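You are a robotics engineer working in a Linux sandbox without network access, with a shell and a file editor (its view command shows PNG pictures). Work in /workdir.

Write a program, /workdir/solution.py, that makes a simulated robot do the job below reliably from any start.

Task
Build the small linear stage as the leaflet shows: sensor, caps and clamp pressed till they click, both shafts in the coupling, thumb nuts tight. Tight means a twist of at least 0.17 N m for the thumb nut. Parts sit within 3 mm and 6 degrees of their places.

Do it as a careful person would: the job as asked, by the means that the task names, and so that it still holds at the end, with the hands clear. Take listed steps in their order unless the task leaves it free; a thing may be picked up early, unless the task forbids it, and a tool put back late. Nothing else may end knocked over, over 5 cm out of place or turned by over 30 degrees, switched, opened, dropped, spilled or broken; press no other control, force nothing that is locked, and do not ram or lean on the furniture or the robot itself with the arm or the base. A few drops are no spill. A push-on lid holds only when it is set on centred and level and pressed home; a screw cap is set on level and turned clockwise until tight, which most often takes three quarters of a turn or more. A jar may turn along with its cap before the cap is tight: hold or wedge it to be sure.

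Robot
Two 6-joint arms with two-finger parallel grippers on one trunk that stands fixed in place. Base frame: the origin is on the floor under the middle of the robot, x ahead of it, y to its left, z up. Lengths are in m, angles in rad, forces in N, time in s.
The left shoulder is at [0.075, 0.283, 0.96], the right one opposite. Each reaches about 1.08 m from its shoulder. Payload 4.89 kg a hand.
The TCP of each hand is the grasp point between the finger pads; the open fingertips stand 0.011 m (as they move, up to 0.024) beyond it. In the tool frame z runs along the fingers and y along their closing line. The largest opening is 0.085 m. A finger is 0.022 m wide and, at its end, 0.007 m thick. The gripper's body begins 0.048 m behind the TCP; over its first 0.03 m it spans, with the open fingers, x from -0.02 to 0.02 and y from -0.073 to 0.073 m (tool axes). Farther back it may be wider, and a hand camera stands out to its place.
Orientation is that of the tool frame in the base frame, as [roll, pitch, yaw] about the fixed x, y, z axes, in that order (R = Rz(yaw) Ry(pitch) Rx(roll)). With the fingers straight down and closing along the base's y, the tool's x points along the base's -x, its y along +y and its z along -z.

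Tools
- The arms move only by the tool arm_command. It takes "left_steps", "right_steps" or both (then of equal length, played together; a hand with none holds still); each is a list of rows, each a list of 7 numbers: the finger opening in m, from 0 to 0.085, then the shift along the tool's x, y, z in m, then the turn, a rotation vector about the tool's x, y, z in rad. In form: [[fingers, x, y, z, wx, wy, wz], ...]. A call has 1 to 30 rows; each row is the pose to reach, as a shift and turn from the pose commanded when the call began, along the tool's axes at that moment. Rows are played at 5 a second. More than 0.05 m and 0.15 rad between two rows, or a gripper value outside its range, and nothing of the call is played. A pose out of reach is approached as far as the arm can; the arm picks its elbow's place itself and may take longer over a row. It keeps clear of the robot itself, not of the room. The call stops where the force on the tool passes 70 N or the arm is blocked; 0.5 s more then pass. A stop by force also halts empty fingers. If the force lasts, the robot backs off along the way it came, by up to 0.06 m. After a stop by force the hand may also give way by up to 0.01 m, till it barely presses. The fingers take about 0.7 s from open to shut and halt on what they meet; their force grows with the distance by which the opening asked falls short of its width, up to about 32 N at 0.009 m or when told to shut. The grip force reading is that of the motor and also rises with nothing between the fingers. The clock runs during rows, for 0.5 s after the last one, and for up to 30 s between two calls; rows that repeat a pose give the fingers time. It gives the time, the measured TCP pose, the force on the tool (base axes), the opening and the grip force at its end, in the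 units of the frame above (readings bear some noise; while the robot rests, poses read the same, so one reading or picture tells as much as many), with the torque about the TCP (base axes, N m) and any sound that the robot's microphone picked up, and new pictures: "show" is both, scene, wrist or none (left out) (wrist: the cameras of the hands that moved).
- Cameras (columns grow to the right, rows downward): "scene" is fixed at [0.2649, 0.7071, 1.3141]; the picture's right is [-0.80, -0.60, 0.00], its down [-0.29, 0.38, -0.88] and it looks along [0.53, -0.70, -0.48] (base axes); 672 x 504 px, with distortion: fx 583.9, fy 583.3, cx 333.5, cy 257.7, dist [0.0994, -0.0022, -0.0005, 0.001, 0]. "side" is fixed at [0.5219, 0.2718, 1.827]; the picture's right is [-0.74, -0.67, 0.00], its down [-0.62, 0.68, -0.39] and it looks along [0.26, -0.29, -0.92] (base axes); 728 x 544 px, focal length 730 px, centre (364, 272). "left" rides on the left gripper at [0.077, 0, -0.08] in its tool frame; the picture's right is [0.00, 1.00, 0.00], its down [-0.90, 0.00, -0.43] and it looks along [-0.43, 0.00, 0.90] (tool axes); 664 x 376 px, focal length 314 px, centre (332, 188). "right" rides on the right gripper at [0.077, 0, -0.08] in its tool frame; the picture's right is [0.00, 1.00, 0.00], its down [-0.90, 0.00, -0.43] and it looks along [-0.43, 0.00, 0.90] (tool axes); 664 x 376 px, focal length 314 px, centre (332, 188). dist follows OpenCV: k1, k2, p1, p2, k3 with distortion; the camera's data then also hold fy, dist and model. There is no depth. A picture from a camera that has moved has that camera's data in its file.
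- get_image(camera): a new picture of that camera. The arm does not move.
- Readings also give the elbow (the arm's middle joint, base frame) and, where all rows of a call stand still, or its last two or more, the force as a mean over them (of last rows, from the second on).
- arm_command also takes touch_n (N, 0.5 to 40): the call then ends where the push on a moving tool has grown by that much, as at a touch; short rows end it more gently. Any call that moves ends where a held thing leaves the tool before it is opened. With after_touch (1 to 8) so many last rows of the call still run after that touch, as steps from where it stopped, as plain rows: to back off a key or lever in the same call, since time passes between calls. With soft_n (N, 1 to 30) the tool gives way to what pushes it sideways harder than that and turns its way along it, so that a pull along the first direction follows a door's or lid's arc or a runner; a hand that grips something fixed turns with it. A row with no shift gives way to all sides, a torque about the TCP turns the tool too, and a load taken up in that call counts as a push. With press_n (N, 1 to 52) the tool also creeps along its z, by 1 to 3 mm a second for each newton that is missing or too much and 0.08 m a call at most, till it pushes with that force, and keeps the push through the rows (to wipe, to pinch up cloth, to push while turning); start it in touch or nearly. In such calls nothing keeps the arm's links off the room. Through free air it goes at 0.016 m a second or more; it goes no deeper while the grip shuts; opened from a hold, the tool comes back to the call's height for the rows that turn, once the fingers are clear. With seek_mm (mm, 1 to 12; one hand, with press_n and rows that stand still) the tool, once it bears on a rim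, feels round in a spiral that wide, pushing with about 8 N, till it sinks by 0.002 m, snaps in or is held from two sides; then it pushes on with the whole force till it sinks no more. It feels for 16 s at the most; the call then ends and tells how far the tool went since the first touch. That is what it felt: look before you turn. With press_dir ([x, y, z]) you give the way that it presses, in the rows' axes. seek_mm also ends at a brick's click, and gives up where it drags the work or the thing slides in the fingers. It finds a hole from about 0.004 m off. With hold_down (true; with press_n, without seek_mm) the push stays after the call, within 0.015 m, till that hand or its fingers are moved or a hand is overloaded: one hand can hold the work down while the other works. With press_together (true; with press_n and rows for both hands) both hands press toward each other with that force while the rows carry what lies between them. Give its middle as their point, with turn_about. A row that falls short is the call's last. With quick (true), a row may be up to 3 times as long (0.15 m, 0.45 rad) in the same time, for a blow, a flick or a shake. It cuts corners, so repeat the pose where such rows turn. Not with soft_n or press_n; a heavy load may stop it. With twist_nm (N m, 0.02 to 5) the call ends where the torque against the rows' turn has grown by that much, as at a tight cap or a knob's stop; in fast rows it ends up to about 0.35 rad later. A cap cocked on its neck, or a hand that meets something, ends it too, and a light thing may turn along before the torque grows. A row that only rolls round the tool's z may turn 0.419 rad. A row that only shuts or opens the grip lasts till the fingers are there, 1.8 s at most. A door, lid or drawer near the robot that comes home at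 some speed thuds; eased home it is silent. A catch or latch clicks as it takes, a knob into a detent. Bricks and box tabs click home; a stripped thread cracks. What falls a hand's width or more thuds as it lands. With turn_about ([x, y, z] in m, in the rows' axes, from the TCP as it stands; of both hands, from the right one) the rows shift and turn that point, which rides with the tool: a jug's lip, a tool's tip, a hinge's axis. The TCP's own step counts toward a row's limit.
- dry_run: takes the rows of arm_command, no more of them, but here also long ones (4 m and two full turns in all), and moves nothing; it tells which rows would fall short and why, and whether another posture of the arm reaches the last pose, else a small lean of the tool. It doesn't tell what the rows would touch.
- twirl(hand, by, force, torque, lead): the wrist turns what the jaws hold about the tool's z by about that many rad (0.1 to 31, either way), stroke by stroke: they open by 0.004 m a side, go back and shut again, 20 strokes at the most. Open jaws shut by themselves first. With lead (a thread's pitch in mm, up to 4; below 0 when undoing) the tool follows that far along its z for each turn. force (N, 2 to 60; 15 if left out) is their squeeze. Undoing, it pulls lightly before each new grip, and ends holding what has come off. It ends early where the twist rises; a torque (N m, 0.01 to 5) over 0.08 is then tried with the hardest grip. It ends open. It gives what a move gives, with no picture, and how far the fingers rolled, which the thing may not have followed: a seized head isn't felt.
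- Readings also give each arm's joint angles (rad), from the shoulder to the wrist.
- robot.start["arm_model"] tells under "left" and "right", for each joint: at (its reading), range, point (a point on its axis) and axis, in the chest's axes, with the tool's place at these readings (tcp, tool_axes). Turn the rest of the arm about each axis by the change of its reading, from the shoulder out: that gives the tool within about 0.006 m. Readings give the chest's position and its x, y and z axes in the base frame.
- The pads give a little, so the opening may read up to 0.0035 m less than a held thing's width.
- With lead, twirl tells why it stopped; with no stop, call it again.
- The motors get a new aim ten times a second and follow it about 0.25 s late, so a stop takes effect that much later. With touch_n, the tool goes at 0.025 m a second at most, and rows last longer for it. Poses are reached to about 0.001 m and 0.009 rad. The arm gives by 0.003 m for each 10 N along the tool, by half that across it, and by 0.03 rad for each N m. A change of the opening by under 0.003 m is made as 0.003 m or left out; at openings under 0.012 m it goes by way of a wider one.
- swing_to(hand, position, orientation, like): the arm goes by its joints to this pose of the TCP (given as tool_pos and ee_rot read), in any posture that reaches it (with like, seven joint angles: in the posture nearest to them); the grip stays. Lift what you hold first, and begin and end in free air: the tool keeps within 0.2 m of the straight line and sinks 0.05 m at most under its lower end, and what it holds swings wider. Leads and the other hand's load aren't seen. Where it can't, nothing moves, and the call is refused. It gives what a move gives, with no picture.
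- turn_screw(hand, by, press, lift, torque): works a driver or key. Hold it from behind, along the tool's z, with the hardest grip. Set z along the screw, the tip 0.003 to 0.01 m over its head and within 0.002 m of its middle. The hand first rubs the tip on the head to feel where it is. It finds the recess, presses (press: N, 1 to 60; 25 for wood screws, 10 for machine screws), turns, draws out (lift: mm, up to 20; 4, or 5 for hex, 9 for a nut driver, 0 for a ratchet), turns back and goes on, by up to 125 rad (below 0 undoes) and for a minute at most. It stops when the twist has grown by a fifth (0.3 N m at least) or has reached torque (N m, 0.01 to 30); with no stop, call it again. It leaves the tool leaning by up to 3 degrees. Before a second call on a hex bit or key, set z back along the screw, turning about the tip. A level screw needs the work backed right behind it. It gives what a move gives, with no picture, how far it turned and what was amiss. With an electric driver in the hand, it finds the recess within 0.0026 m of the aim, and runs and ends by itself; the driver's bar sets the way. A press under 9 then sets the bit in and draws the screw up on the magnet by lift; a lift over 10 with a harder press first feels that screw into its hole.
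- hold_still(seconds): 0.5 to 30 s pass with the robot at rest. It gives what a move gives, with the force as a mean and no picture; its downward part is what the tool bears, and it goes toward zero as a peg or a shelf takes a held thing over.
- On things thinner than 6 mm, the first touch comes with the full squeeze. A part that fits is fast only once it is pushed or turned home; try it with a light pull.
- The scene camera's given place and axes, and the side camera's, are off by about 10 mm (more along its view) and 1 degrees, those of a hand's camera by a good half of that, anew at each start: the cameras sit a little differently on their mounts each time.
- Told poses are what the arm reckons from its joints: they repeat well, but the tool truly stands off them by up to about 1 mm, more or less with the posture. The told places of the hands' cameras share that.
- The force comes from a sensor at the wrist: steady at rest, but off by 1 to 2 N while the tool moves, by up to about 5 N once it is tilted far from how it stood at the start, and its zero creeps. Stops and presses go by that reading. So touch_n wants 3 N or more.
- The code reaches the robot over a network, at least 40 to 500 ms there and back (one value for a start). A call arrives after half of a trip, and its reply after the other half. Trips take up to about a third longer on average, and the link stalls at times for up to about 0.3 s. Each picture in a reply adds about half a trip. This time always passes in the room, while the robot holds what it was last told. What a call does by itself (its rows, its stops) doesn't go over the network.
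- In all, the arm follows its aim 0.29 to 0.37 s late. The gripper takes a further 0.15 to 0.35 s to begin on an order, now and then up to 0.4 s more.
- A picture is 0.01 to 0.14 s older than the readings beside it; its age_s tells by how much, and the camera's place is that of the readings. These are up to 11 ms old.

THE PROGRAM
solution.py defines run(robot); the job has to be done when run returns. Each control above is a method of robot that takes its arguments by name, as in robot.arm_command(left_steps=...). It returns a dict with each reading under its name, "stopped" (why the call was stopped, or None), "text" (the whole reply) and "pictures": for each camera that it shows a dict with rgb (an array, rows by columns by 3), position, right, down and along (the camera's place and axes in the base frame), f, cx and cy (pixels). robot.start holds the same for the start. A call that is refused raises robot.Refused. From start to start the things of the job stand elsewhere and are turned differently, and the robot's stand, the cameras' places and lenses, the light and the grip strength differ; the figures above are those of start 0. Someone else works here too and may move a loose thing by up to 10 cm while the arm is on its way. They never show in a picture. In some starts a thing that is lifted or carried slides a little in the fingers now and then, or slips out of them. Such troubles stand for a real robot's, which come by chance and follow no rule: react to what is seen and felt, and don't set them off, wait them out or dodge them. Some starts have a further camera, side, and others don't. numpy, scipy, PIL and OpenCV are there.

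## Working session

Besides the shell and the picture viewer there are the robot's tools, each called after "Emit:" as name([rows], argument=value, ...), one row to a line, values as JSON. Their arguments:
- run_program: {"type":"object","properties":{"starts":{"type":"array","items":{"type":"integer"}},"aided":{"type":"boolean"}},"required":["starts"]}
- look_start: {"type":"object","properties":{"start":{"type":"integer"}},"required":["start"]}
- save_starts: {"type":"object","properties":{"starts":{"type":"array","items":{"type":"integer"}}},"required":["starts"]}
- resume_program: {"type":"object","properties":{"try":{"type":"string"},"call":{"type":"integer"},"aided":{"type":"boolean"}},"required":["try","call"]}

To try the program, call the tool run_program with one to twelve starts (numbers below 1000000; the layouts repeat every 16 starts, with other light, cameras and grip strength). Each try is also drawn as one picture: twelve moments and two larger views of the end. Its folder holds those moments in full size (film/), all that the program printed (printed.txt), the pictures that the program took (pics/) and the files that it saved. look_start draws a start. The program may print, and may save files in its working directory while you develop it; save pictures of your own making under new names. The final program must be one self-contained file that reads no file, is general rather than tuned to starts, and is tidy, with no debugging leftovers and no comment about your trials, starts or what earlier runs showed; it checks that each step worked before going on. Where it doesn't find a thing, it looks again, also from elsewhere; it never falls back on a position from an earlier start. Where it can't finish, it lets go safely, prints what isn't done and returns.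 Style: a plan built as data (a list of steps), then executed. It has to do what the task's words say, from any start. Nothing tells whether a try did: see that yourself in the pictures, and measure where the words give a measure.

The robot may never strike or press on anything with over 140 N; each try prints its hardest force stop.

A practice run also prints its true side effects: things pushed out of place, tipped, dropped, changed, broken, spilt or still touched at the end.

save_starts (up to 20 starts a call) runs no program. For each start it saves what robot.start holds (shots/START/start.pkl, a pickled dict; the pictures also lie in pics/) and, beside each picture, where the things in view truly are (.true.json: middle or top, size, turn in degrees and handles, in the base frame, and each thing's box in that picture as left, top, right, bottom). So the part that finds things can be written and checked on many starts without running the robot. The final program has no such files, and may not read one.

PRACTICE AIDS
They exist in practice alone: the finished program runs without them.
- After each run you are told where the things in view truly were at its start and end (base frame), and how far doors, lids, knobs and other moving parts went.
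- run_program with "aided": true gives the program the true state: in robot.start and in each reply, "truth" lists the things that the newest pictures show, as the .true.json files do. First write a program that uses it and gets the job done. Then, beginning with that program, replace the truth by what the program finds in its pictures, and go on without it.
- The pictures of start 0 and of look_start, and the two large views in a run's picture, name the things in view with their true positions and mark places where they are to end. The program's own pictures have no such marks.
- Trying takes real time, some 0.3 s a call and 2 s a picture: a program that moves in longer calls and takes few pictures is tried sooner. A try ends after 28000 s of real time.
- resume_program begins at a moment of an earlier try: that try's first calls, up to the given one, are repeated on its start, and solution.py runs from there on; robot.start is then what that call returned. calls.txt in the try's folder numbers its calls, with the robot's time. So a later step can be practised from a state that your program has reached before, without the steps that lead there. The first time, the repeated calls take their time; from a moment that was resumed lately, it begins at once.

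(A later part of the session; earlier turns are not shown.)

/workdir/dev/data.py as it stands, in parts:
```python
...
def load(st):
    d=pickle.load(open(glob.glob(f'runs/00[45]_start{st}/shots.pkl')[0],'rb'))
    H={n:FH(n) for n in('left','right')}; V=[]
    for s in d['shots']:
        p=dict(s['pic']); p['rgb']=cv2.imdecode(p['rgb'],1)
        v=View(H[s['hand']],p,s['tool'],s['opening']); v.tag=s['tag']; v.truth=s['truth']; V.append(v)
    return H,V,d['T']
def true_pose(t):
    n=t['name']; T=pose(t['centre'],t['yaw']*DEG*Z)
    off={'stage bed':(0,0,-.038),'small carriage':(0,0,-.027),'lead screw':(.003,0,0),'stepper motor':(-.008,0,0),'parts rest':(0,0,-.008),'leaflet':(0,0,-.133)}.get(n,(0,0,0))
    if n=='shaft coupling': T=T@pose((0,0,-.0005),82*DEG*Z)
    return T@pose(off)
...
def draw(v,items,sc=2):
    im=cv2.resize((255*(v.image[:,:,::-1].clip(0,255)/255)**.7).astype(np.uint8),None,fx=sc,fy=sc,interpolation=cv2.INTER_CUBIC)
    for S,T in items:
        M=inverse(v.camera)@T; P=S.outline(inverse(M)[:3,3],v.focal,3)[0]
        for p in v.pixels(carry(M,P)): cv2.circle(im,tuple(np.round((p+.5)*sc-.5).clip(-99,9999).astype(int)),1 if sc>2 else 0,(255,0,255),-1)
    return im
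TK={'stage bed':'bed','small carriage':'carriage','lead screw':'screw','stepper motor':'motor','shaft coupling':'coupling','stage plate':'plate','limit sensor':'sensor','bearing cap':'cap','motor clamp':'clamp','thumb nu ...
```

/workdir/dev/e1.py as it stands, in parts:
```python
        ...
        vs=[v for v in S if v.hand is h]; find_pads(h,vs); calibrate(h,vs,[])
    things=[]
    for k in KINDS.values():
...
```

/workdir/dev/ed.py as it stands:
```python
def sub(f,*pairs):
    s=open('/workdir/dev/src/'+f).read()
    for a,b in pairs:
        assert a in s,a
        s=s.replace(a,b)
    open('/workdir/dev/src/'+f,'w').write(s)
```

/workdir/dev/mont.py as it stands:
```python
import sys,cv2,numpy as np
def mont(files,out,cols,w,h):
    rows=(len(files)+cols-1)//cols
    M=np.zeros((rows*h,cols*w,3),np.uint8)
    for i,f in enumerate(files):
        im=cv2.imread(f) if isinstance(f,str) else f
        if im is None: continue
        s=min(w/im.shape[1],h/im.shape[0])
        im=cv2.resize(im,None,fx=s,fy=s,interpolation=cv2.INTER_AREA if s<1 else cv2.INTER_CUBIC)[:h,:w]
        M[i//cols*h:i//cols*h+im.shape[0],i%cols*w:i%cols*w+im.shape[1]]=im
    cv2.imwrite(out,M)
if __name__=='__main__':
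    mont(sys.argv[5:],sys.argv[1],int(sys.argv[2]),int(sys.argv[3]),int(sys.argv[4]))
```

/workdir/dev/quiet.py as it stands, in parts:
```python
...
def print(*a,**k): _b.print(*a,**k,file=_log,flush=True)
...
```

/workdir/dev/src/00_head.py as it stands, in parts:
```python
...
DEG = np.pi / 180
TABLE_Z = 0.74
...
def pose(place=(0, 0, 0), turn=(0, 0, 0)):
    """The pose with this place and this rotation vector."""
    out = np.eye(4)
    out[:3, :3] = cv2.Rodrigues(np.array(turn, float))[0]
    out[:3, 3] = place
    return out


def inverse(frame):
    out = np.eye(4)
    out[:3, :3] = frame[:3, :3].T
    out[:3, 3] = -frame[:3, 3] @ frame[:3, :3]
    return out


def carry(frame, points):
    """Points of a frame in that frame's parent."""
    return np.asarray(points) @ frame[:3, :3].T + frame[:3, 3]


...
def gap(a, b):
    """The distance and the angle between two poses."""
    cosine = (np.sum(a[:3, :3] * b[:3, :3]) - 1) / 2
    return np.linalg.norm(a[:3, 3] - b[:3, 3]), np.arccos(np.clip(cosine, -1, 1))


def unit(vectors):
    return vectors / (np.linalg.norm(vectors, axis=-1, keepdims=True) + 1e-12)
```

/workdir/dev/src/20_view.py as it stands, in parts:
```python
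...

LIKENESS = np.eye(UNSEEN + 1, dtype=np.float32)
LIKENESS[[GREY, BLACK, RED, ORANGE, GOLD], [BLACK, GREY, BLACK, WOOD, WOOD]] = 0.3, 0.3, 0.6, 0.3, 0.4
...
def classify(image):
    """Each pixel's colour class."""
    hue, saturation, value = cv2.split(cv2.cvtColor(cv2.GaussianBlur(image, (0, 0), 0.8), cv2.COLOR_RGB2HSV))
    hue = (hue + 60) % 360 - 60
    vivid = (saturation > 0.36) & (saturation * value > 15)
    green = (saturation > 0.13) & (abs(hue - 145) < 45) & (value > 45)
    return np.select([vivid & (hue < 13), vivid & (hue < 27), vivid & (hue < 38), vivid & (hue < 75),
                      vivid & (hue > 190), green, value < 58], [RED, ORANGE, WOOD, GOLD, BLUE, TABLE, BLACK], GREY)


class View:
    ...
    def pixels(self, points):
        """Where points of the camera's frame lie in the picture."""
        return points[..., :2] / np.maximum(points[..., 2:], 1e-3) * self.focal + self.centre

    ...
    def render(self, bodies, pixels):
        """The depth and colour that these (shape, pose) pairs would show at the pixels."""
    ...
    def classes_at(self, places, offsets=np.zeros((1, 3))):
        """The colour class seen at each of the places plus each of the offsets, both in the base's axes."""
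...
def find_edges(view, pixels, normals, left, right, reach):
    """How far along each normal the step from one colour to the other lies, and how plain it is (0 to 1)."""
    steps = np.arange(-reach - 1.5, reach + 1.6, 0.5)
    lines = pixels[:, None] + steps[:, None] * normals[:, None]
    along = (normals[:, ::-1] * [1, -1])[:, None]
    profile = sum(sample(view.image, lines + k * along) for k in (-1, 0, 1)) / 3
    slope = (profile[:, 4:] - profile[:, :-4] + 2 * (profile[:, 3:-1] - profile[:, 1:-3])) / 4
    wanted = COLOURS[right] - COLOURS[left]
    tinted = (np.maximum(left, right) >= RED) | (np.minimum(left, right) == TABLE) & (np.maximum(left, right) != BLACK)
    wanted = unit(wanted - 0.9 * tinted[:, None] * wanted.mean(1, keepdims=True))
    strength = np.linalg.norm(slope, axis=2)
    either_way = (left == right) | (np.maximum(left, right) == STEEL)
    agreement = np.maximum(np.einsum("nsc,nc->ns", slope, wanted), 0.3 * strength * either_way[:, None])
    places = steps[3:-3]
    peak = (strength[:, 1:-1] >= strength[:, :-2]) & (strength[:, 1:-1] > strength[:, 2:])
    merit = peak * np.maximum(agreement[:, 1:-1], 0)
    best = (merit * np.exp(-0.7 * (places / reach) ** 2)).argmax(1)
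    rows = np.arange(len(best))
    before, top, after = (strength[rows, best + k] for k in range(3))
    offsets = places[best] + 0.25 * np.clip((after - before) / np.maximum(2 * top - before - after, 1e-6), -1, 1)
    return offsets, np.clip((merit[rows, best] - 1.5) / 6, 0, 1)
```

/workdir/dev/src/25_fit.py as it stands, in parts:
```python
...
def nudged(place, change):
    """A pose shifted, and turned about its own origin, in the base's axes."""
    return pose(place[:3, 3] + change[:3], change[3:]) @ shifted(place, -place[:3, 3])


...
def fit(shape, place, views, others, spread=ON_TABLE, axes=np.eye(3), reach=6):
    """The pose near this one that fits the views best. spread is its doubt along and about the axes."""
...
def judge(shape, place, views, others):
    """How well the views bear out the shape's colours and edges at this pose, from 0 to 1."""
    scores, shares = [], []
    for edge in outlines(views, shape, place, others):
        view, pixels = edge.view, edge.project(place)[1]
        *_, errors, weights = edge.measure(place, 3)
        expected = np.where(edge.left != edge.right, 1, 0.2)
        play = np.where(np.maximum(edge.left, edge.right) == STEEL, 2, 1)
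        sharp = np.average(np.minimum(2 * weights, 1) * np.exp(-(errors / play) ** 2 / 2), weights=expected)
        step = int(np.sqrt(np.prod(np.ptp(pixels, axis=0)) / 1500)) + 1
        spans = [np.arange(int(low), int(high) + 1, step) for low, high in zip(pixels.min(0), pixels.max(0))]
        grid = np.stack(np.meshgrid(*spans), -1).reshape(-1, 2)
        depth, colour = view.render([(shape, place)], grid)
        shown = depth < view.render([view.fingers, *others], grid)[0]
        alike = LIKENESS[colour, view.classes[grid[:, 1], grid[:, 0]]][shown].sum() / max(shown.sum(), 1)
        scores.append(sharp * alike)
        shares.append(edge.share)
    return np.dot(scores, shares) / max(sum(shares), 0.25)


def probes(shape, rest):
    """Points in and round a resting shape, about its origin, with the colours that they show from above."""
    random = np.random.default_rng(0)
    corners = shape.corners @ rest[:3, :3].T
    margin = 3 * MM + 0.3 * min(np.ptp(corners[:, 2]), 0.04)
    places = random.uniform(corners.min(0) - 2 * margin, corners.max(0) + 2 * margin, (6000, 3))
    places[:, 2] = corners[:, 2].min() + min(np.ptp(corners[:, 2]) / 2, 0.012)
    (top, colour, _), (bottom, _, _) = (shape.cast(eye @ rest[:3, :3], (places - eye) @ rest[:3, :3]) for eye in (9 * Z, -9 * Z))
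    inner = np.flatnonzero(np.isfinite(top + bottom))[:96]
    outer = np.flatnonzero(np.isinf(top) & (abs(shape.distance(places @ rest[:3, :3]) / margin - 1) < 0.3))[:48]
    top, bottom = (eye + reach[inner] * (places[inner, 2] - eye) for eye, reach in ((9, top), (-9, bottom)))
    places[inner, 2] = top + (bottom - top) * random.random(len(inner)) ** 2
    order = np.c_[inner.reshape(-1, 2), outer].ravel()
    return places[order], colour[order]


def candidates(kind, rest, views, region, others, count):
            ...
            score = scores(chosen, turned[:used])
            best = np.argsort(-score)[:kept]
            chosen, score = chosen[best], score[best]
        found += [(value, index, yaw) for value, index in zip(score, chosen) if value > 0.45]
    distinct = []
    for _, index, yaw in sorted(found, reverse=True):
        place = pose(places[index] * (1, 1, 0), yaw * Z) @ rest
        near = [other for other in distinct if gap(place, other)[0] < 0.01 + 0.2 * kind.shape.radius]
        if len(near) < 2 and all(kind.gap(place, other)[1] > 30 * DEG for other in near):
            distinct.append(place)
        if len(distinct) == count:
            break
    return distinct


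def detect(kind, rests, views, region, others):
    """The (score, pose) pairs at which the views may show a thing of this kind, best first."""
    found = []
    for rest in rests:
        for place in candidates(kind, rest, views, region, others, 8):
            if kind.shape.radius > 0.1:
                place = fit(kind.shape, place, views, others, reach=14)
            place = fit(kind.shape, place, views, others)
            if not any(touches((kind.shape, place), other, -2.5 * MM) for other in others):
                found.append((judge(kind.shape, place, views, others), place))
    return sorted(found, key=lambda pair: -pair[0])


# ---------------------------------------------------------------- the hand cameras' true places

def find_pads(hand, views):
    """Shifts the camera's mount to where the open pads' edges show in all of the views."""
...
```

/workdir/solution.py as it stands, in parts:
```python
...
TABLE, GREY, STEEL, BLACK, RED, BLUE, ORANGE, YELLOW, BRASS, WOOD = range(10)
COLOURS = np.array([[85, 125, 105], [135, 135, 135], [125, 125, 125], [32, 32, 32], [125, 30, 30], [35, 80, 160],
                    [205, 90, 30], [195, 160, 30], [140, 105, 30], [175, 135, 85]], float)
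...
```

View /workdir/dev/m1.png

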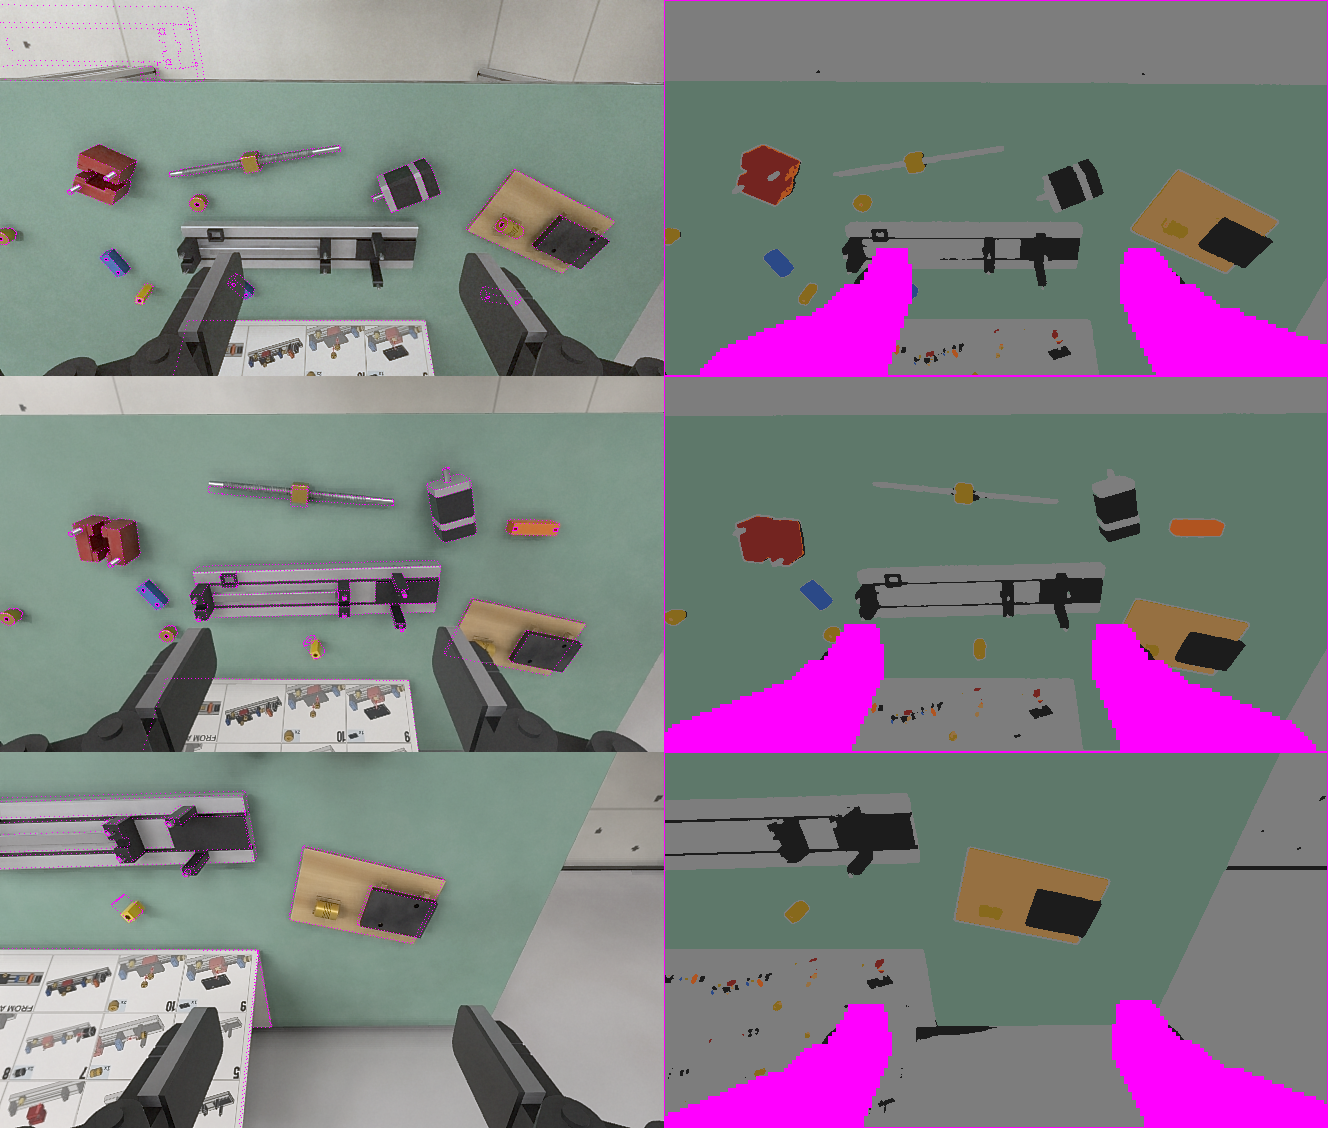

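```bash
cd /workdir && python3 - <<'EOF'
exec(open('dev/ed.py').read())
sub('25_fit.py',("if len(near) < 2 and all(kind.gap(place, other)[1] > 30 * DEG","if len(near) < 4 and all(kind.gap(place, other)[1] > 25 * DEG"),
("others, 8):","others, 12):"),
("""

# ---------------------------------------------------------------- the hand cameras' true places""",'''

def best_way_round(kind, place, views, others):
    """The (score, pose) that fits best among this pose and its quarter turns about the vertical."""
    ways = []
    for way in (nudged(place, np.r_[0, 0, 0, quarter * QUARTER * Z]) for quarter in range(4)):
        if all(kind.gap(way, other)[1] > 20 * DEG for other in ways):
            ways.append(way)
    fitted = [fit(kind.shape, way, views, others) for way in ways]
    return max(((judge(kind.shape, way, views, others), way) for way in fitted), key=lambda pair: pair[0])


def table_top(views):
    """The low and the high corner of the table as the views show it."""
    grid = np.stack(np.meshgrid(np.arange(0.3, 1.5, 0.01), np.arange(-1.1, 1.1, 0.01), TABLE_Z), -1)[:, :, 0]
    green = np.any([view.classes_at(grid.reshape(-1, 3)) == TABLE for view in views], 0).reshape(grid.shape[:2])
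    _, patches, sizes, _ = cv2.connectedComponentsWithStats(cv2.morphologyEx(np.uint8(green), cv2.MORPH_OPEN, None))
    top = grid[patches == 1 + sizes[1:, cv2.CC_STAT_AREA].argmax()]
    return top[:, :2].min(0), top[:, :2].max(0)


# ---------------------------------------------------------------- the hand cameras' true places'''))
EOF
sed -i 's/^    things=\[\]/    things=[]; REG=table_top(S); o+=str(np.ravel(REG))/' dev/e1.py
cat > dev/e2.py <<'EOF'
exec(open('dev/data.py').read())
for st in map(int,sys.argv[1:]):
    H,V,T=load(st); ms,th=pickle.load(open(f'/tmp/det{st}.pkl','rb')); o=f'{st} '
    for n in H: H[n].mount=ms[n]
    for v in V:
        if v.tag in('survey','bed'): continue
        k=KINDS[TK[v.tag]]; ts=[true_pose(t) for t in v.truth if t['name']==v.tag]
        if not ts: continue
        P=min(ts,key=lambda p:np.linalg.norm(v.pixels(carry(inverse(v.camera),p[:3,3]))-v.centre))
        others=[(KINDS[TK[t['name']]].shape,true_pose(t)) for t in v.truth if t['name']!=v.tag]
        s,p=best_way_round(k,P,[v],others); a,b=k.gap(p,P)
        o+=f'{k.name[:4]} {s*100:.0f}'
        if k.name in('sensor','screw'):
            q=fit(k.shape,P@pose(turn=Z*QUARTER*(1 if k.name=='sensor' else 2)),[v],others); o+=f'/{100*judge(k.shape,q,[v],others):.0f}'
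        o+=f'({a*1000:.1f},{b/DEG*(k.name!="nut"):.1f}) '
    print(o,flush=True)
EOF
export OMP_NUM_THREADS=1 OPENBLAS_NUM_THREADS=1; (python3 dev/e1.py 23 18; python3 dev/e2.py 16 17 18 19 20 21 22 23) & (python3 dev/e1.py 24 27; python3 dev/e2.py 24 25 26 27 28 29 30 31); wait
```

```text
23 [ 0.61 -0.79  1.21  0.4 ]bed 72/37 leaf 76/54 rest 68/33 carr 85/25 moto 77/45 plat 76/19 scre 65/57 clam 80/29 cap 87/33 cap 86/33 coup 0/21!!(265,42) nut 79/0 nut 79/24 sens 0/0  [-0.2  0.5  0.1] [-0.2 -0.2  0.7] 21
24 [ 0.61 -0.6   1.21  0.59]bed 77/40 leaf 0/57!!(2,180) rest 75/28 carr 83/20 moto 84/50 plat 86/32 scre 59/56 clam 89/30 cap 88/34 cap 88/34 coup 66/23 nut 78/25 nut 78/25 sens 83/65  [-0.1  0.1  0. ] [-0.4  0.2  0.2] 22
18 [ 0.61 -0.6   1.21  0.6 ]bed 74/38 leaf 0/31!!(46,0) rest 65/28 carr 83/32 moto 64/35 plat 86/40 scre 59/54 clam 81/33 cap 87/34 cap 87/34 coup 61/30 nut 80/33 nut 75/33 sens 79/72  [-0.1  0.1  0.1] [-0.  -0.1  0.6] 21
27 [ 0.6  -0.7   1.21  0.49]bed 57/27 leaf 68/52 rest 56/26 carr 79/30 moto 62/38 plat 71/36 scre 58/58 clam 62/23 cap 84/34 cap 84/34 coup 53/21 nut 69/26 nut 62/26 sens 71/60  [ 0.  -3.4  0.9] [-0.  -0.8  0.7] 22
16 carr 80(1.1,0.5) nut 78(0.9,0.0) nut 78(0.8,0.0) cap 88(1.1,0.4) cap 87(0.5,0.3) sens 88/48(0.7,0.6) moto 87(0.8,0.4) clam 92(1.2,0.1) scre 69/64(0.8,0.1) coup 56(1.0,1.2) plat 92(1.7,0.3) 
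17 sens 92/66(0.0,0.6) cap 91(1.0,0.2) nut 84(0.3,0.0) cap 89(0.6,0.0) carr 91(0.6,0.3) nut 82(0.2,0.0) clam 91(1.5,0.2) scre 38/36(2.9,0.3) coup 53(0.9,0.5) moto 82(1.4,0.0) plat 91(1.8,0.3) 
24 nut 80(0.8,0.0) cap 74(0.6,0.7) nut 81(0.7,0.0) cap 89(0.8,0.5) sens 89/61(0.7,0.2) carr 88(1.2,0.8) scre 72/58(1.0,0.4) clam 91(0.7,0.2) coup 49(0.3,0.1) moto 90(1.2,0.4) plat 91(0.8,0.3) 
18 cap 87(0.3,0.3) nut 81(0.6,0.0) carr 89(0.8,0.4) sens 86/48(0.3,0.0) nut 75(0.2,0.0) cap 87(0.6,0.1) moto 76(1.2,0.1) scre 48/47(2.6,0.0) clam 91(1.4,0.2) coup 57(1.0,1.9) plat 94(1.5,0.2) 
25 carr 91(0.9,0.1) sens 88/46(0.1,0.7) cap 83(0.3,0.3) nut 80(0.3,0.0) nut 78(0.4,0.0) scre 43/38(0.2,1.6) cap 89(0.7,0.4) clam 90(1.7,0.4) coup 53(1.7,0.6) moto 81(0.9,0.1) plat 94(1.2,0.0) 
19 nut 80(0.7,0.0) cap 85(0.8,0.1) sens 83/46(1.0,0.9) nut 76(0.5,0.0) cap 85(0.5,0.2) clam 93(0.9,0.5) carr 89(0.6,0.2) scre 80/75(2.1,0.4) moto 78(0.7,0.3) coup 47(1.8,1.2) plat 92(1.4,0.4) 
26 nut 80(1.3,0.0) cap 89(1.0,0.3) sens 91/66(0.7,0.7) carr 81(0.7,0.1) nut 80(0.6,0.0) cap 91(0.8,0.0) scre 54/51(0.8,1.8) moto 91(1.0,0.7) coup 65(1.3,0.7) clam 87(1.7,0.4) plat 92(1.4,0.3) 
20 carr 84(0.8,0.2) cap 89(0.6,0.1) nut 81(0.7,0.0) cap 88(0.7,0.2) sens 90/48(0.8,0.5) nut 83(0.7,0.0) scre 59/54(0.5,0.1) clam 88(0.3,0.1) moto 89(1.4,0.3) coup 56(2.1,0.6) plat 94(1.2,0.2) 
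27 cap 81(0.6,0.0) carr 78(1.2,0.3) nut 78(0.7,0.0) nut 76(0.3,0.0) cap 83(0.6,0.6) sens 88/55(0.7,0.5) scre 42/42(0.4,2.0) moto 85(3.1,0.3) coup 53(3.3,1.2) clam 91(3.1,0.3) plat 89(2.7,0.2) 
21 carr 76(1.6,0.3) nut 75(0.3,0.0) nut 74(0.5,0.0) sens 81/46(0.2,0.2) cap 85(0.5,0.3) cap 84(0.3,0.1) scre 42/42(1.0,178.9) clam 91(1.6,0.2) coup 66(2.1,1.5) moto 85(1.7,0.2) plat 94(0.9,0.2) 
28 nut 75(0.7,0.0) carr 87(1.0,0.1) cap 83(1.2,0.4) nut 75(0.5,0.0) scre 41/38(0.4,1.2) cap 84(0.9,0.2) sens 87/53(1.7,0.3) clam 91(2.0,0.5) moto 92(1.0,0.4) coup 61(1.8,0.9) plat 93(1.0,0.3) 
22 cap 80(0.8,0.2) nut 69(0.6,0.0) carr 85(1.2,0.4) cap 83(0.8,0.3) sens 79/58(0.2,0.5) nut 69(1.0,0.0) scre 41/39(0.7,2.5) clam 92(1.8,0.0) coup 52(0.8,1.2) moto 80(2.0,0.4) plat 94(1.7,0.2) 
29 carr 89(1.1,0.3) cap 87(0.9,0.7) sens 87/61(0.7,0.7) cap 88(0.4,0.1) nut 79(0.8,0.0) nut 77(1.1,0.0) scre 45/45(0.4,177.7) clam 88(1.9,0.4) coup 76(1.5,1.4) moto 79(2.5,0.2) plat 92(2.9,0.2) 
23 cap 89(1.1,0.1) nut 79(0.7,0.0) carr 92(0.8,0.0) cap 87(0.4,0.4) nut 79(0.9,0.0) scre 51/49(3.2,0.1) sens 89/44(0.7,1.3) moto 90(1.1,0.2) coup 61(2.2,0.6) clam 92(1.8,0.3) plat 93(1.8,0.3) 
30 cap 85(0.9,0.1) carr 84(1.2,0.2) nut 76(0.7,0.0) nut 80(0.1,0.0) cap 86(0.4,0.1) sens 87/49(0.5,0.7) moto 85(0.6,0.5) scre 46/46(3.0,179.7) coup 57(1.7,0.1) plat 90(1.6,0.2) clam 92(1.0,0.1) 
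31 cap 86(0.9,0.5) cap 79(0.7,0.0) carr 90(1.1,0.6) nut 80(1.1,0.0) sens 92/63(1.4,0.4) nut 83(0.7,0.0) scre 68/49(0.9,0.0) clam 93(1.6,0.3) coup 65(1.6,1.8) moto 89(1.1,0.4) plat 92(0.8,0.2) 
```

```bash
cd /workdir && cat > dev/v5.py <<'EOF'
exec(open('dev/data.py').read())
ims=[]
tag=sys.argv[1]
for st in map(int,sys.argv[2:]):
    H,V,T=load(st); ms,th=pickle.load(open(f'/tmp/det{st}.pkl','rb'))
    for n in H: H[n].mount=ms[n]
    v=[v for v in V if v.tag==tag][0]; k=KINDS[TK[tag]]; t=[t for t in v.truth if t['name']==tag][0]; print(t)
    others=[(KINDS[TK[t['name']]].shape,true_pose(t)) for t in v.truth if t['name']!=v.tag]
    p=fit(k.shape,true_pose(t),[v],others)
    sc=3 if tag=='lead screw' else 8
    px=v.pixels(carry(inverse(v.camera)@p,k.shape.corners)); lo=((px.min(0)-12).clip(0)*sc).astype(int); hi=((px.max(0)+12)*sc).astype(int)
    ims.append(draw(v,[(k.shape,p)],sc)[lo[1]:hi[1],lo[0]:hi[0]])
mont(ims,'dev/m1.png',2 if sc==3 else 4,950 if sc==3 else 475,330 if sc==3 else 450)
EOF
python3 dev/v5.py 'lead screw' 17 21 22 29 30 27
```

```text
{'name': 'lead screw', 'centre': [0.674, 0.23, 0.751], 'size': [0.232, 0.022, 0.022], 'yaw': -86.0, 'tilt': 0, 'foot_top_z': [0.74, 0.762]}
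{'name': 'lead screw', 'centre': [0.721, -0.055, 0.751], 'size': [0.232, 0.022, 0.022], 'yaw': -102.0, 'tilt': 0, 'foot_top_z': [0.74, 0.762]}
{'name': 'lead screw', 'centre': [0.725, -0.042, 0.751], 'size': [0.232, 0.022, 0.022], 'yaw': -90.0, 'tilt': 0, 'foot_top_z': [0.74, 0.762]}
{'name': 'lead screw', 'centre': [0.7, -0.037, 0.751], 'size': [0.232, 0.022, 0.022], 'yaw': 90.0, 'tilt': 0, 'foot_top_z': [0.74, 0.762]}
{'name': 'lead screw', 'centre': [0.709, -0.241, 0.751], 'size': [0.232, 0.022, 0.022], 'yaw': -95.0, 'tilt': 0, 'foot_top_z': [0.74, 0.762]}
{'name': 'lead screw', 'centre': [0.733, -0.117, 0.751], 'size': [0.232, 0.022, 0.022], 'yaw': 109.0, 'tilt': 0, 'foot_top_z': [0.74, 0.762]}
```

View /workdir/dev/m1.png

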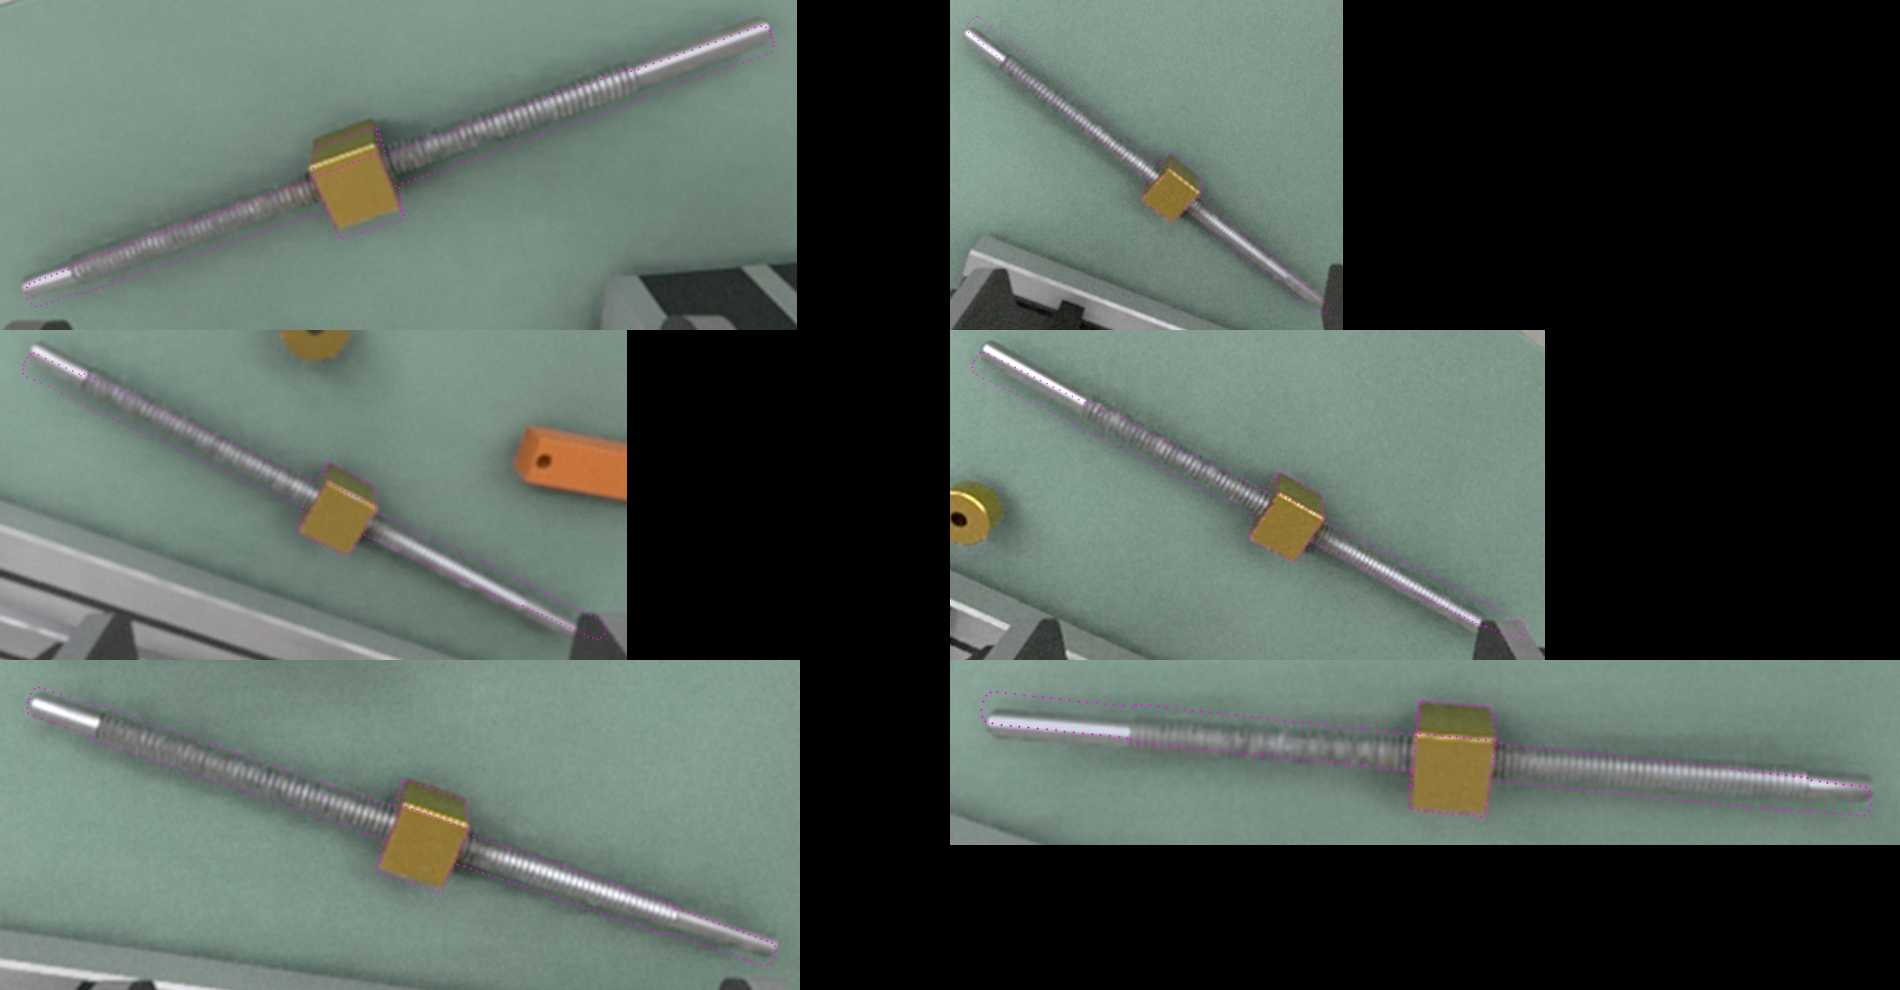

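```bash
cd /workdir && python3 - <<'EOF'
exec(open('dev/ed.py').read())
s=open('dev/src/20_view.py').read()
a=s.index("    wanted = COLOURS[right]"); b=s.index("    places = steps[3:-3]")
s=s[:a]+'''    tinted = ~(np.isin(left, NEUTRAL) & np.isin(right, NEUTRAL))
    shiny = np.maximum(left, right) == STEEL
    slope -= (shiny & tinted)[:, None, None] * slope.mean(2, keepdims=True)
    wanted = COLOURS[right] - COLOURS[left]
    wanted = unit(wanted - 0.9 * tinted[:, None] * wanted.mean(1, keepdims=True))
    strength = np.linalg.norm(slope, axis=2)
    either_way = (left == right) | shiny & ~tinted
    agreement = np.maximum(np.einsum("nsc,nc->ns", slope, wanted), 0.3 * strength * either_way[:, None])
'''+s[b:]
s=s.replace("LIKENESS = np.eye","NEUTRAL = GREY, BLACK, STEEL\nLIKENESS = np.eye")
open('dev/src/20_view.py','w').write(s)
sub('25_fit.py',("(errors / play) ** 2","errors ** 2"),("        play = np.where(np.maximum(edge.left, edge.right) == STEEL, 2, 1)\n",""))
EOF
sed -i "s/if v.tag in('survey','bed'): continue/if v.tag in('survey','bed') or os.environ.get('K','') not in v.tag: continue/; 1a import os" dev/e2.py
K=screw python3 dev/e2.py $(seq 16 31) | tr '\n' ' '; python3 dev/v5.py 'shaft coupling' 19 23 24 27 20 22 25 16
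```

```text
16 scre 41/37(0.8,0.0)  17 scre 35/30(1.4,0.5)  18 scre 34/31(0.7,0.3)  19 scre 47/43(1.9,0.4)  20 scre 47/42(0.5,0.3)  21 scre 32/30(0.8,0.0)  22 scre 29/26(0.9,0.3)  23 scre 33/31(0.9,0.1)  24 scre 47/42(1.0,0.6)  25 scre 37/34(0.8,0.2)  26 scre 46/41(0.8,0.5)  27 scre 38/35(0.6,0.2)  28 scre 32/29(0.7,0.2)  29 scre 39/35(0.4,0.3)  30 scre 33/31(0.9,0.2)  31 scre 39/35(0.7,0.3)  {'name': 'shaft coupling', 'centre': [0.954, 0.308, 0.757], 'size': [0.021, 0.021, 0.03], 'yaw': -151.0, 'tilt': 90, 'foot_top_z': [0.746, 0.767]}
{'name': 'shaft coupling', 'centre': [0.935, 0.09, 0.757], 'size': [0.021, 0.021, 0.03], 'yaw': 174.0, 'tilt': 90, 'foot_top_z': [0.746, 0.767]}
{'name': 'shaft coupling', 'centre': [0.944, 0.311, 0.757], 'size': [0.021, 0.021, 0.03], 'yaw': 159.0, 'tilt': 90, 'foot_top_z': [0.746, 0.767]}
{'name': 'shaft coupling', 'centre': [0.855, 0.152, 0.757], 'size': [0.021, 0.021, 0.03], 'yaw': -170.0, 'tilt': 90, 'foot_top_z': [0.746, 0.767]}
{'name': 'shaft coupling', 'centre': [0.94, 0.22, 0.757], 'size': [0.021, 0.021, 0.03], 'yaw': -175.0, 'tilt': 90, 'foot_top_z': [0.746, 0.767]}
{'name': 'shaft coupling', 'centre': [0.998, 0.232, 0.757], 'size': [0.021, 0.021, 0.03], 'yaw': -170.0, 'tilt': 90, 'foot_top_z': [0.746, 0.767]}
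{'name': 'shaft coupling', 'centre': [0.938, 0.128, 0.757], 'size': [0.021, 0.021, 0.03], 'yaw': -173.0, 'tilt': 90, 'foot_top_z': [0.746, 0.767]}
{'name': 'shaft coupling', 'centre': [0.97, 0.284, 0.757], 'size': [0.021, 0.021, 0.03], 'yaw': -145.0, 'tilt': 90, 'foot_top_z': [0.746, 0.767]}
```

View /workdir/dev/m1.png

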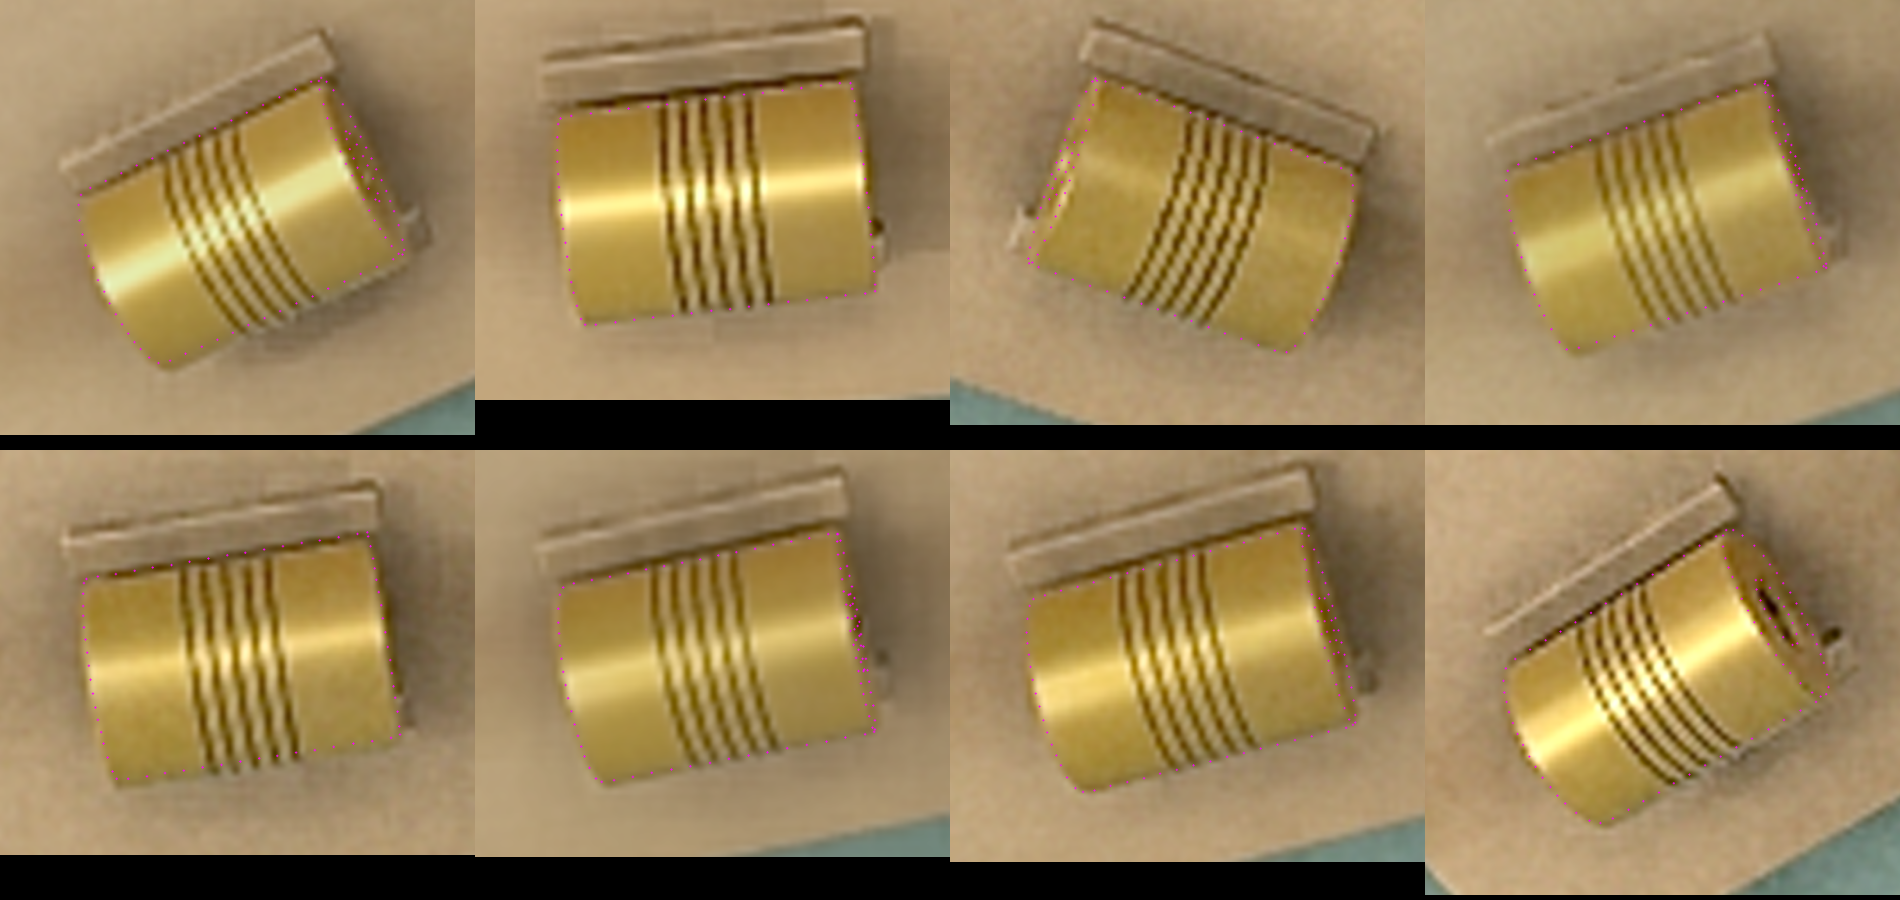

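```bash
cd /workdir && cat > dev/col2.py <<'EOF'
exec(open('dev/data.py').read())
out={}
for st in range(16,32):
    H,V,T=load(st); ms,th=pickle.load(open(f'/tmp/det{st}.pkl','rb'))
    for n in H: H[n].mount=ms[n]
    for v in V:
        if v.tag not in('shaft coupling','stage plate','motor clamp','small carriage'): continue
        px=np.stack(np.meshgrid(np.arange(0,664,2),np.arange(0,230,2)),-1)
        c=v.render([(KINDS[TK[t['name']]].shape,true_pose(t)) for t in v.truth if t['name'] in('shaft coupling','stage plate','parts rest','motor clamp','small carriage')],px.reshape(-1,2))[1].reshape(px.shape[:2])
        hsv=cv2.cvtColor(cv2.GaussianBlur(v.image,(0,0),.8),cv2.COLOR_RGB2HSV)[:230:2,::2]; hsv[...,0]=(hsv[...,0]+60)%360-60
        for k in(GOLD,WOOD,ORANGE,RED): out.setdefault(k,[]).append(hsv[cv2.erode(np.uint8(c==k),np.ones((5,5)))>0])
for k in out: o=np.vstack(out[k]); print(k,*[np.percentile(o[:,j],[1,5,25,50,75,95,99]) for j in range(2)],np.percentile(o[:,0]+40*o[:,1],[1,5,50,95,99]))
EOF
python3 dev/col2.py
```

```text
6 [36.37 37.82 39.74 40.77 41.95 44.28 53.95] [0.47 0.59 0.65 0.69 0.74 0.8  0.84] [63.12 65.01 68.8  72.05 73.53]
7 [31.41 32.22 33.34 34.1  34.94 36.06 36.83] [0.4  0.42 0.45 0.46 0.48 0.51 0.54] [49.21 50.64 52.68 54.75 56.11]
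5 [19.34 19.76 20.34 20.84 21.54 22.96 23.64] [0.73 0.76 0.79 0.81 0.83 0.87 0.9 ] [49.24 50.74 53.19 57.75 59.32]
3 [ 0.13  1.38  2.55  3.11  3.98  9.64 12.98] [0.47 0.55 0.68 0.72 0.78 0.9  0.95] [26.64 28.72 32.15 38.93 41.09]
```

```bash
cd /workdir && python3 - <<'EOF'
exec(open('dev/ed.py').read())
sub('20_view.py',("""vivid & (hue < 38), vivid & (hue < 75),
                      vivid & (hue > 190), green, value < 58], [RED, ORANGE, WOOD, GOLD, BLUE, TABLE, BLACK], GREY)""","""vivid & (hue + 40 * saturation < 60),
                      vivid & (hue < 75), vivid & (hue > 190), green, value < 58],
                     [RED, ORANGE, WOOD, GOLD, BLUE, TABLE, BLACK], GREY)"""),
("    slope -= (shiny & tinted)[:, None, None] * slope.mean(2, keepdims=True)\n","    slope = np.where((shiny & tinted)[:, None, None], 2.5 * (slope - slope.mean(2, keepdims=True)), slope)\n"))
sub('25_fit.py',("""    inner = np.flatnonzero(np.isfinite(top + bottom))[:96]
""","""    inner = np.flatnonzero(np.isfinite(top + bottom))
"""),
("""    top, bottom = (eye + reach""","""    rim = inner[np.linalg.norm(places[outer, None] - places[inner[:400]], axis=2).argmin(1)]
    top, bottom = (eye + reach"""),
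("np.c_[inner.reshape(-1, 2), outer].ravel()","np.c_[inner[-len(outer):], rim, outer].ravel()"),
("""    return sorted(found, key=lambda pair: -pair[0])
""","""    found.sort(key=lambda pair: -pair[0])
    return [best_way_round(kind, found[0][1], views, others)] + found[1:] if found else []
"""))
EOF
export OMP_NUM_THREADS=1 OPENBLAS_NUM_THREADS=1; python3 dev/e1.py 16 17 18 19 20 21 22 23 & python3 dev/e1.py 24 25 26 27 28 29 30 31; wait
```

```text
16 [ 0.6  -0.65  1.21  0.54]bed 67/35 leaf 74/55 rest 70/22 carr 76/20 moto 75/39 plat 85/58 scre 58/55 clam 70/22 cap 84/39 cap 79/34 coup 66/31 nut 78/29 nut 77/29 sens 81/72  [ 0.1  0.1 -0. ] [-0.4 -0.3  0.4] 25
24 [ 0.61 -0.6   1.21  0.59]bed 75/38 leaf 84/57 rest 76/28 carr 82/24 moto 83/24 plat 86/45 scre 71/64 clam 90/31 cap 88/30 cap 88/30 coup 75/20 nut 79/0 nut 78/28 sens 83/65  [-0.1  0.1 -0. ] [-0.4  0.2  0.2] 25
17 [ 0.6  -0.6   1.21  0.59]bed 66/35 leaf 75/56 rest 70/21 carr 78/24 moto 75/45 plat 85/27 scre 55/48 clam 76/25 cap 88/36 cap 85/17 coup 60/27 nut 80/36 nut 76/36 sens 87/76  [ 0.3 -0.4  0.1] [ 0.1 -0.2 -0. ] 25
25 [ 0.61 -0.75  1.21  0.45]bed 73/36 leaf 81/55 rest 69/25 carr 81/25 moto 73/16 plat 80/33 scre 62/61 clam 83/23 cap 88/32 cap 82/32 coup 71/22 nut 80/33 nut 79/33 sens 83/74  [ 0.8 -0.1 -0.2] [-0.4 -0.3 -0. ] 27
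18 [ 0.61 -0.6   1.21  0.6 ]bed 73/36 leaf 48/32 rest 66/29 carr 81/28 moto 62/24 plat 86/49 scre 64/59 clam 82/34 cap 87/28 cap 86/17 coup 69/29 nut 77/33 nut 76/33 sens 79/72  [-0.1  0.1  0.1] [-0.  -0.1  0.6] 25
26 [ 0.65 -0.8   1.26  0.39]bed 61/34 leaf 82/57 rest 73/27 carr 79/23 moto 85/46 plat 85/35 scre 76/69 clam 80/42 cap 88/44 cap 86/17 coup 72/26 nut 82/37 nut 80/37 sens 87/78  [-0.1 -0.1  0.1] [ 0.2 -0.2 -0.4] 26
19 [ 0.6  -0.6   1.21  0.59]bed 72/37 leaf 82/57 rest 66/19 carr 63/32 moto 72/38 plat 81/30 scre 61/56 clam 77/24 cap 82/37 cap 80/31 coup 57/40 nut 71/22 nut 64/22 sens 74/65  [ 0.2 -0.5 -0.3] [0.  0.3 0. ] 26
27 [ 0.6  -0.7   1.21  0.49]bed 55/28 leaf 69/52 rest 56/26 carr 77/17 moto 62/37 plat 71/36 scre 50/45 clam 63/35 cap 84/33 cap 85/15 coup 60/22 nut 71/26 nut 63/26 sens 72/63  [ 0.1 -3.4  0.8] [-0.1 -0.8  0.7] 27
20 [ 0.6 -0.7  1.2  0.5]bed 77/40 leaf 77/59 rest 74/23 carr 79/32 moto 78/17 plat 88/44 scre 66/63 clam 88/21 cap 89/24 cap 88/24 coup 74/30 nut 80/28 nut 80/28 sens 84/74  [-0.2  0.3 -0. ] [-0.2 -0.2  0.4] 26
28 [ 0.6  -0.65  1.2   0.54]bed 66/32 leaf 77/58 rest 63/23 carr 80/30 moto 70/18 plat 83/38 scre 48/47 clam 72/20 cap 84/29 cap 78/17 coup 63/22 nut 77/31 nut 74/31 sens 60/53  [-0.4 -0.   0.4] [-0.  -0.8  0.9] 27
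21 [ 0.61 -0.6   1.21  0.6 ]bed 74/37 leaf 84/56 rest 68/32 carr 72/28 moto 77/43 plat 83/27 scre 66/63 clam 77/40 cap 87/21 cap 83/16 coup 71/31 nut 73/32 nut 73/32 sens 80/68  [-0.3  0.1 -0.4] [-0.1 -0.3  0.2] 25
29 [ 0.61 -0.6   1.21  0.59]bed 62/31 leaf 73/52 rest 64/29 carr 78/27 moto 73/48 plat 82/30 scre 62/57 clam 70/28 cap 76/28 cap 71/30 coup 65/23 nut 78/27 nut 68/27 sens 82/63  [-0.2  0.  -1. ] [-0.1 -0.5  0.3] 25
22 [ 0.6  -0.6   1.2   0.59]bed 69/34 leaf 84/58 rest 69/22 carr 77/23 moto 75/45 plat 86/30 scre 65/62 clam 76/24 cap 83/15 cap 81/13 coup 67/27 nut 69/35 nut 65/35 sens 75/66  [ 0.4 -0.  -0.1] [ 0.1 -0.8  0.3] 25
30 [ 0.61 -0.8   1.21  0.39]bed 69/38 leaf 81/55 rest 62/19 carr 74/23 moto 68/22 plat 79/42 scre 66/63 clam 83/23 cap 77/37 cap 77/37 coup 70/30 nut 71/36 nut 69/36 sens 79/73  [ 0.3  0.  -0.3] [ 0.6 -0.3  0.1] 25
23 [ 0.61 -0.79  1.21  0.4 ]bed 70/35 leaf 76/54 rest 68/30 carr 85/35 moto 77/42 plat 77/44 scre 62/58 clam 81/24 cap 88/17 cap 86/15 coup 61/28 nut 79/35 nut 79/35 sens 77/71  [-0.2  0.5  0.1] [-0.2 -0.2  0.7] 25
31 [ 0.6  -0.6   1.21  0.59]bed 67/36 leaf 77/55 rest 68/38 carr 86/22 moto 85/50 plat 87/32 scre 65/62 clam 85/34 cap 90/20 cap 81/19 coup 68/22 nut 74/23 nut 74/23 sens 76/69  [ 0.3 -0.2 -0.7] [-0.1 -0.8  0.6] 26
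```

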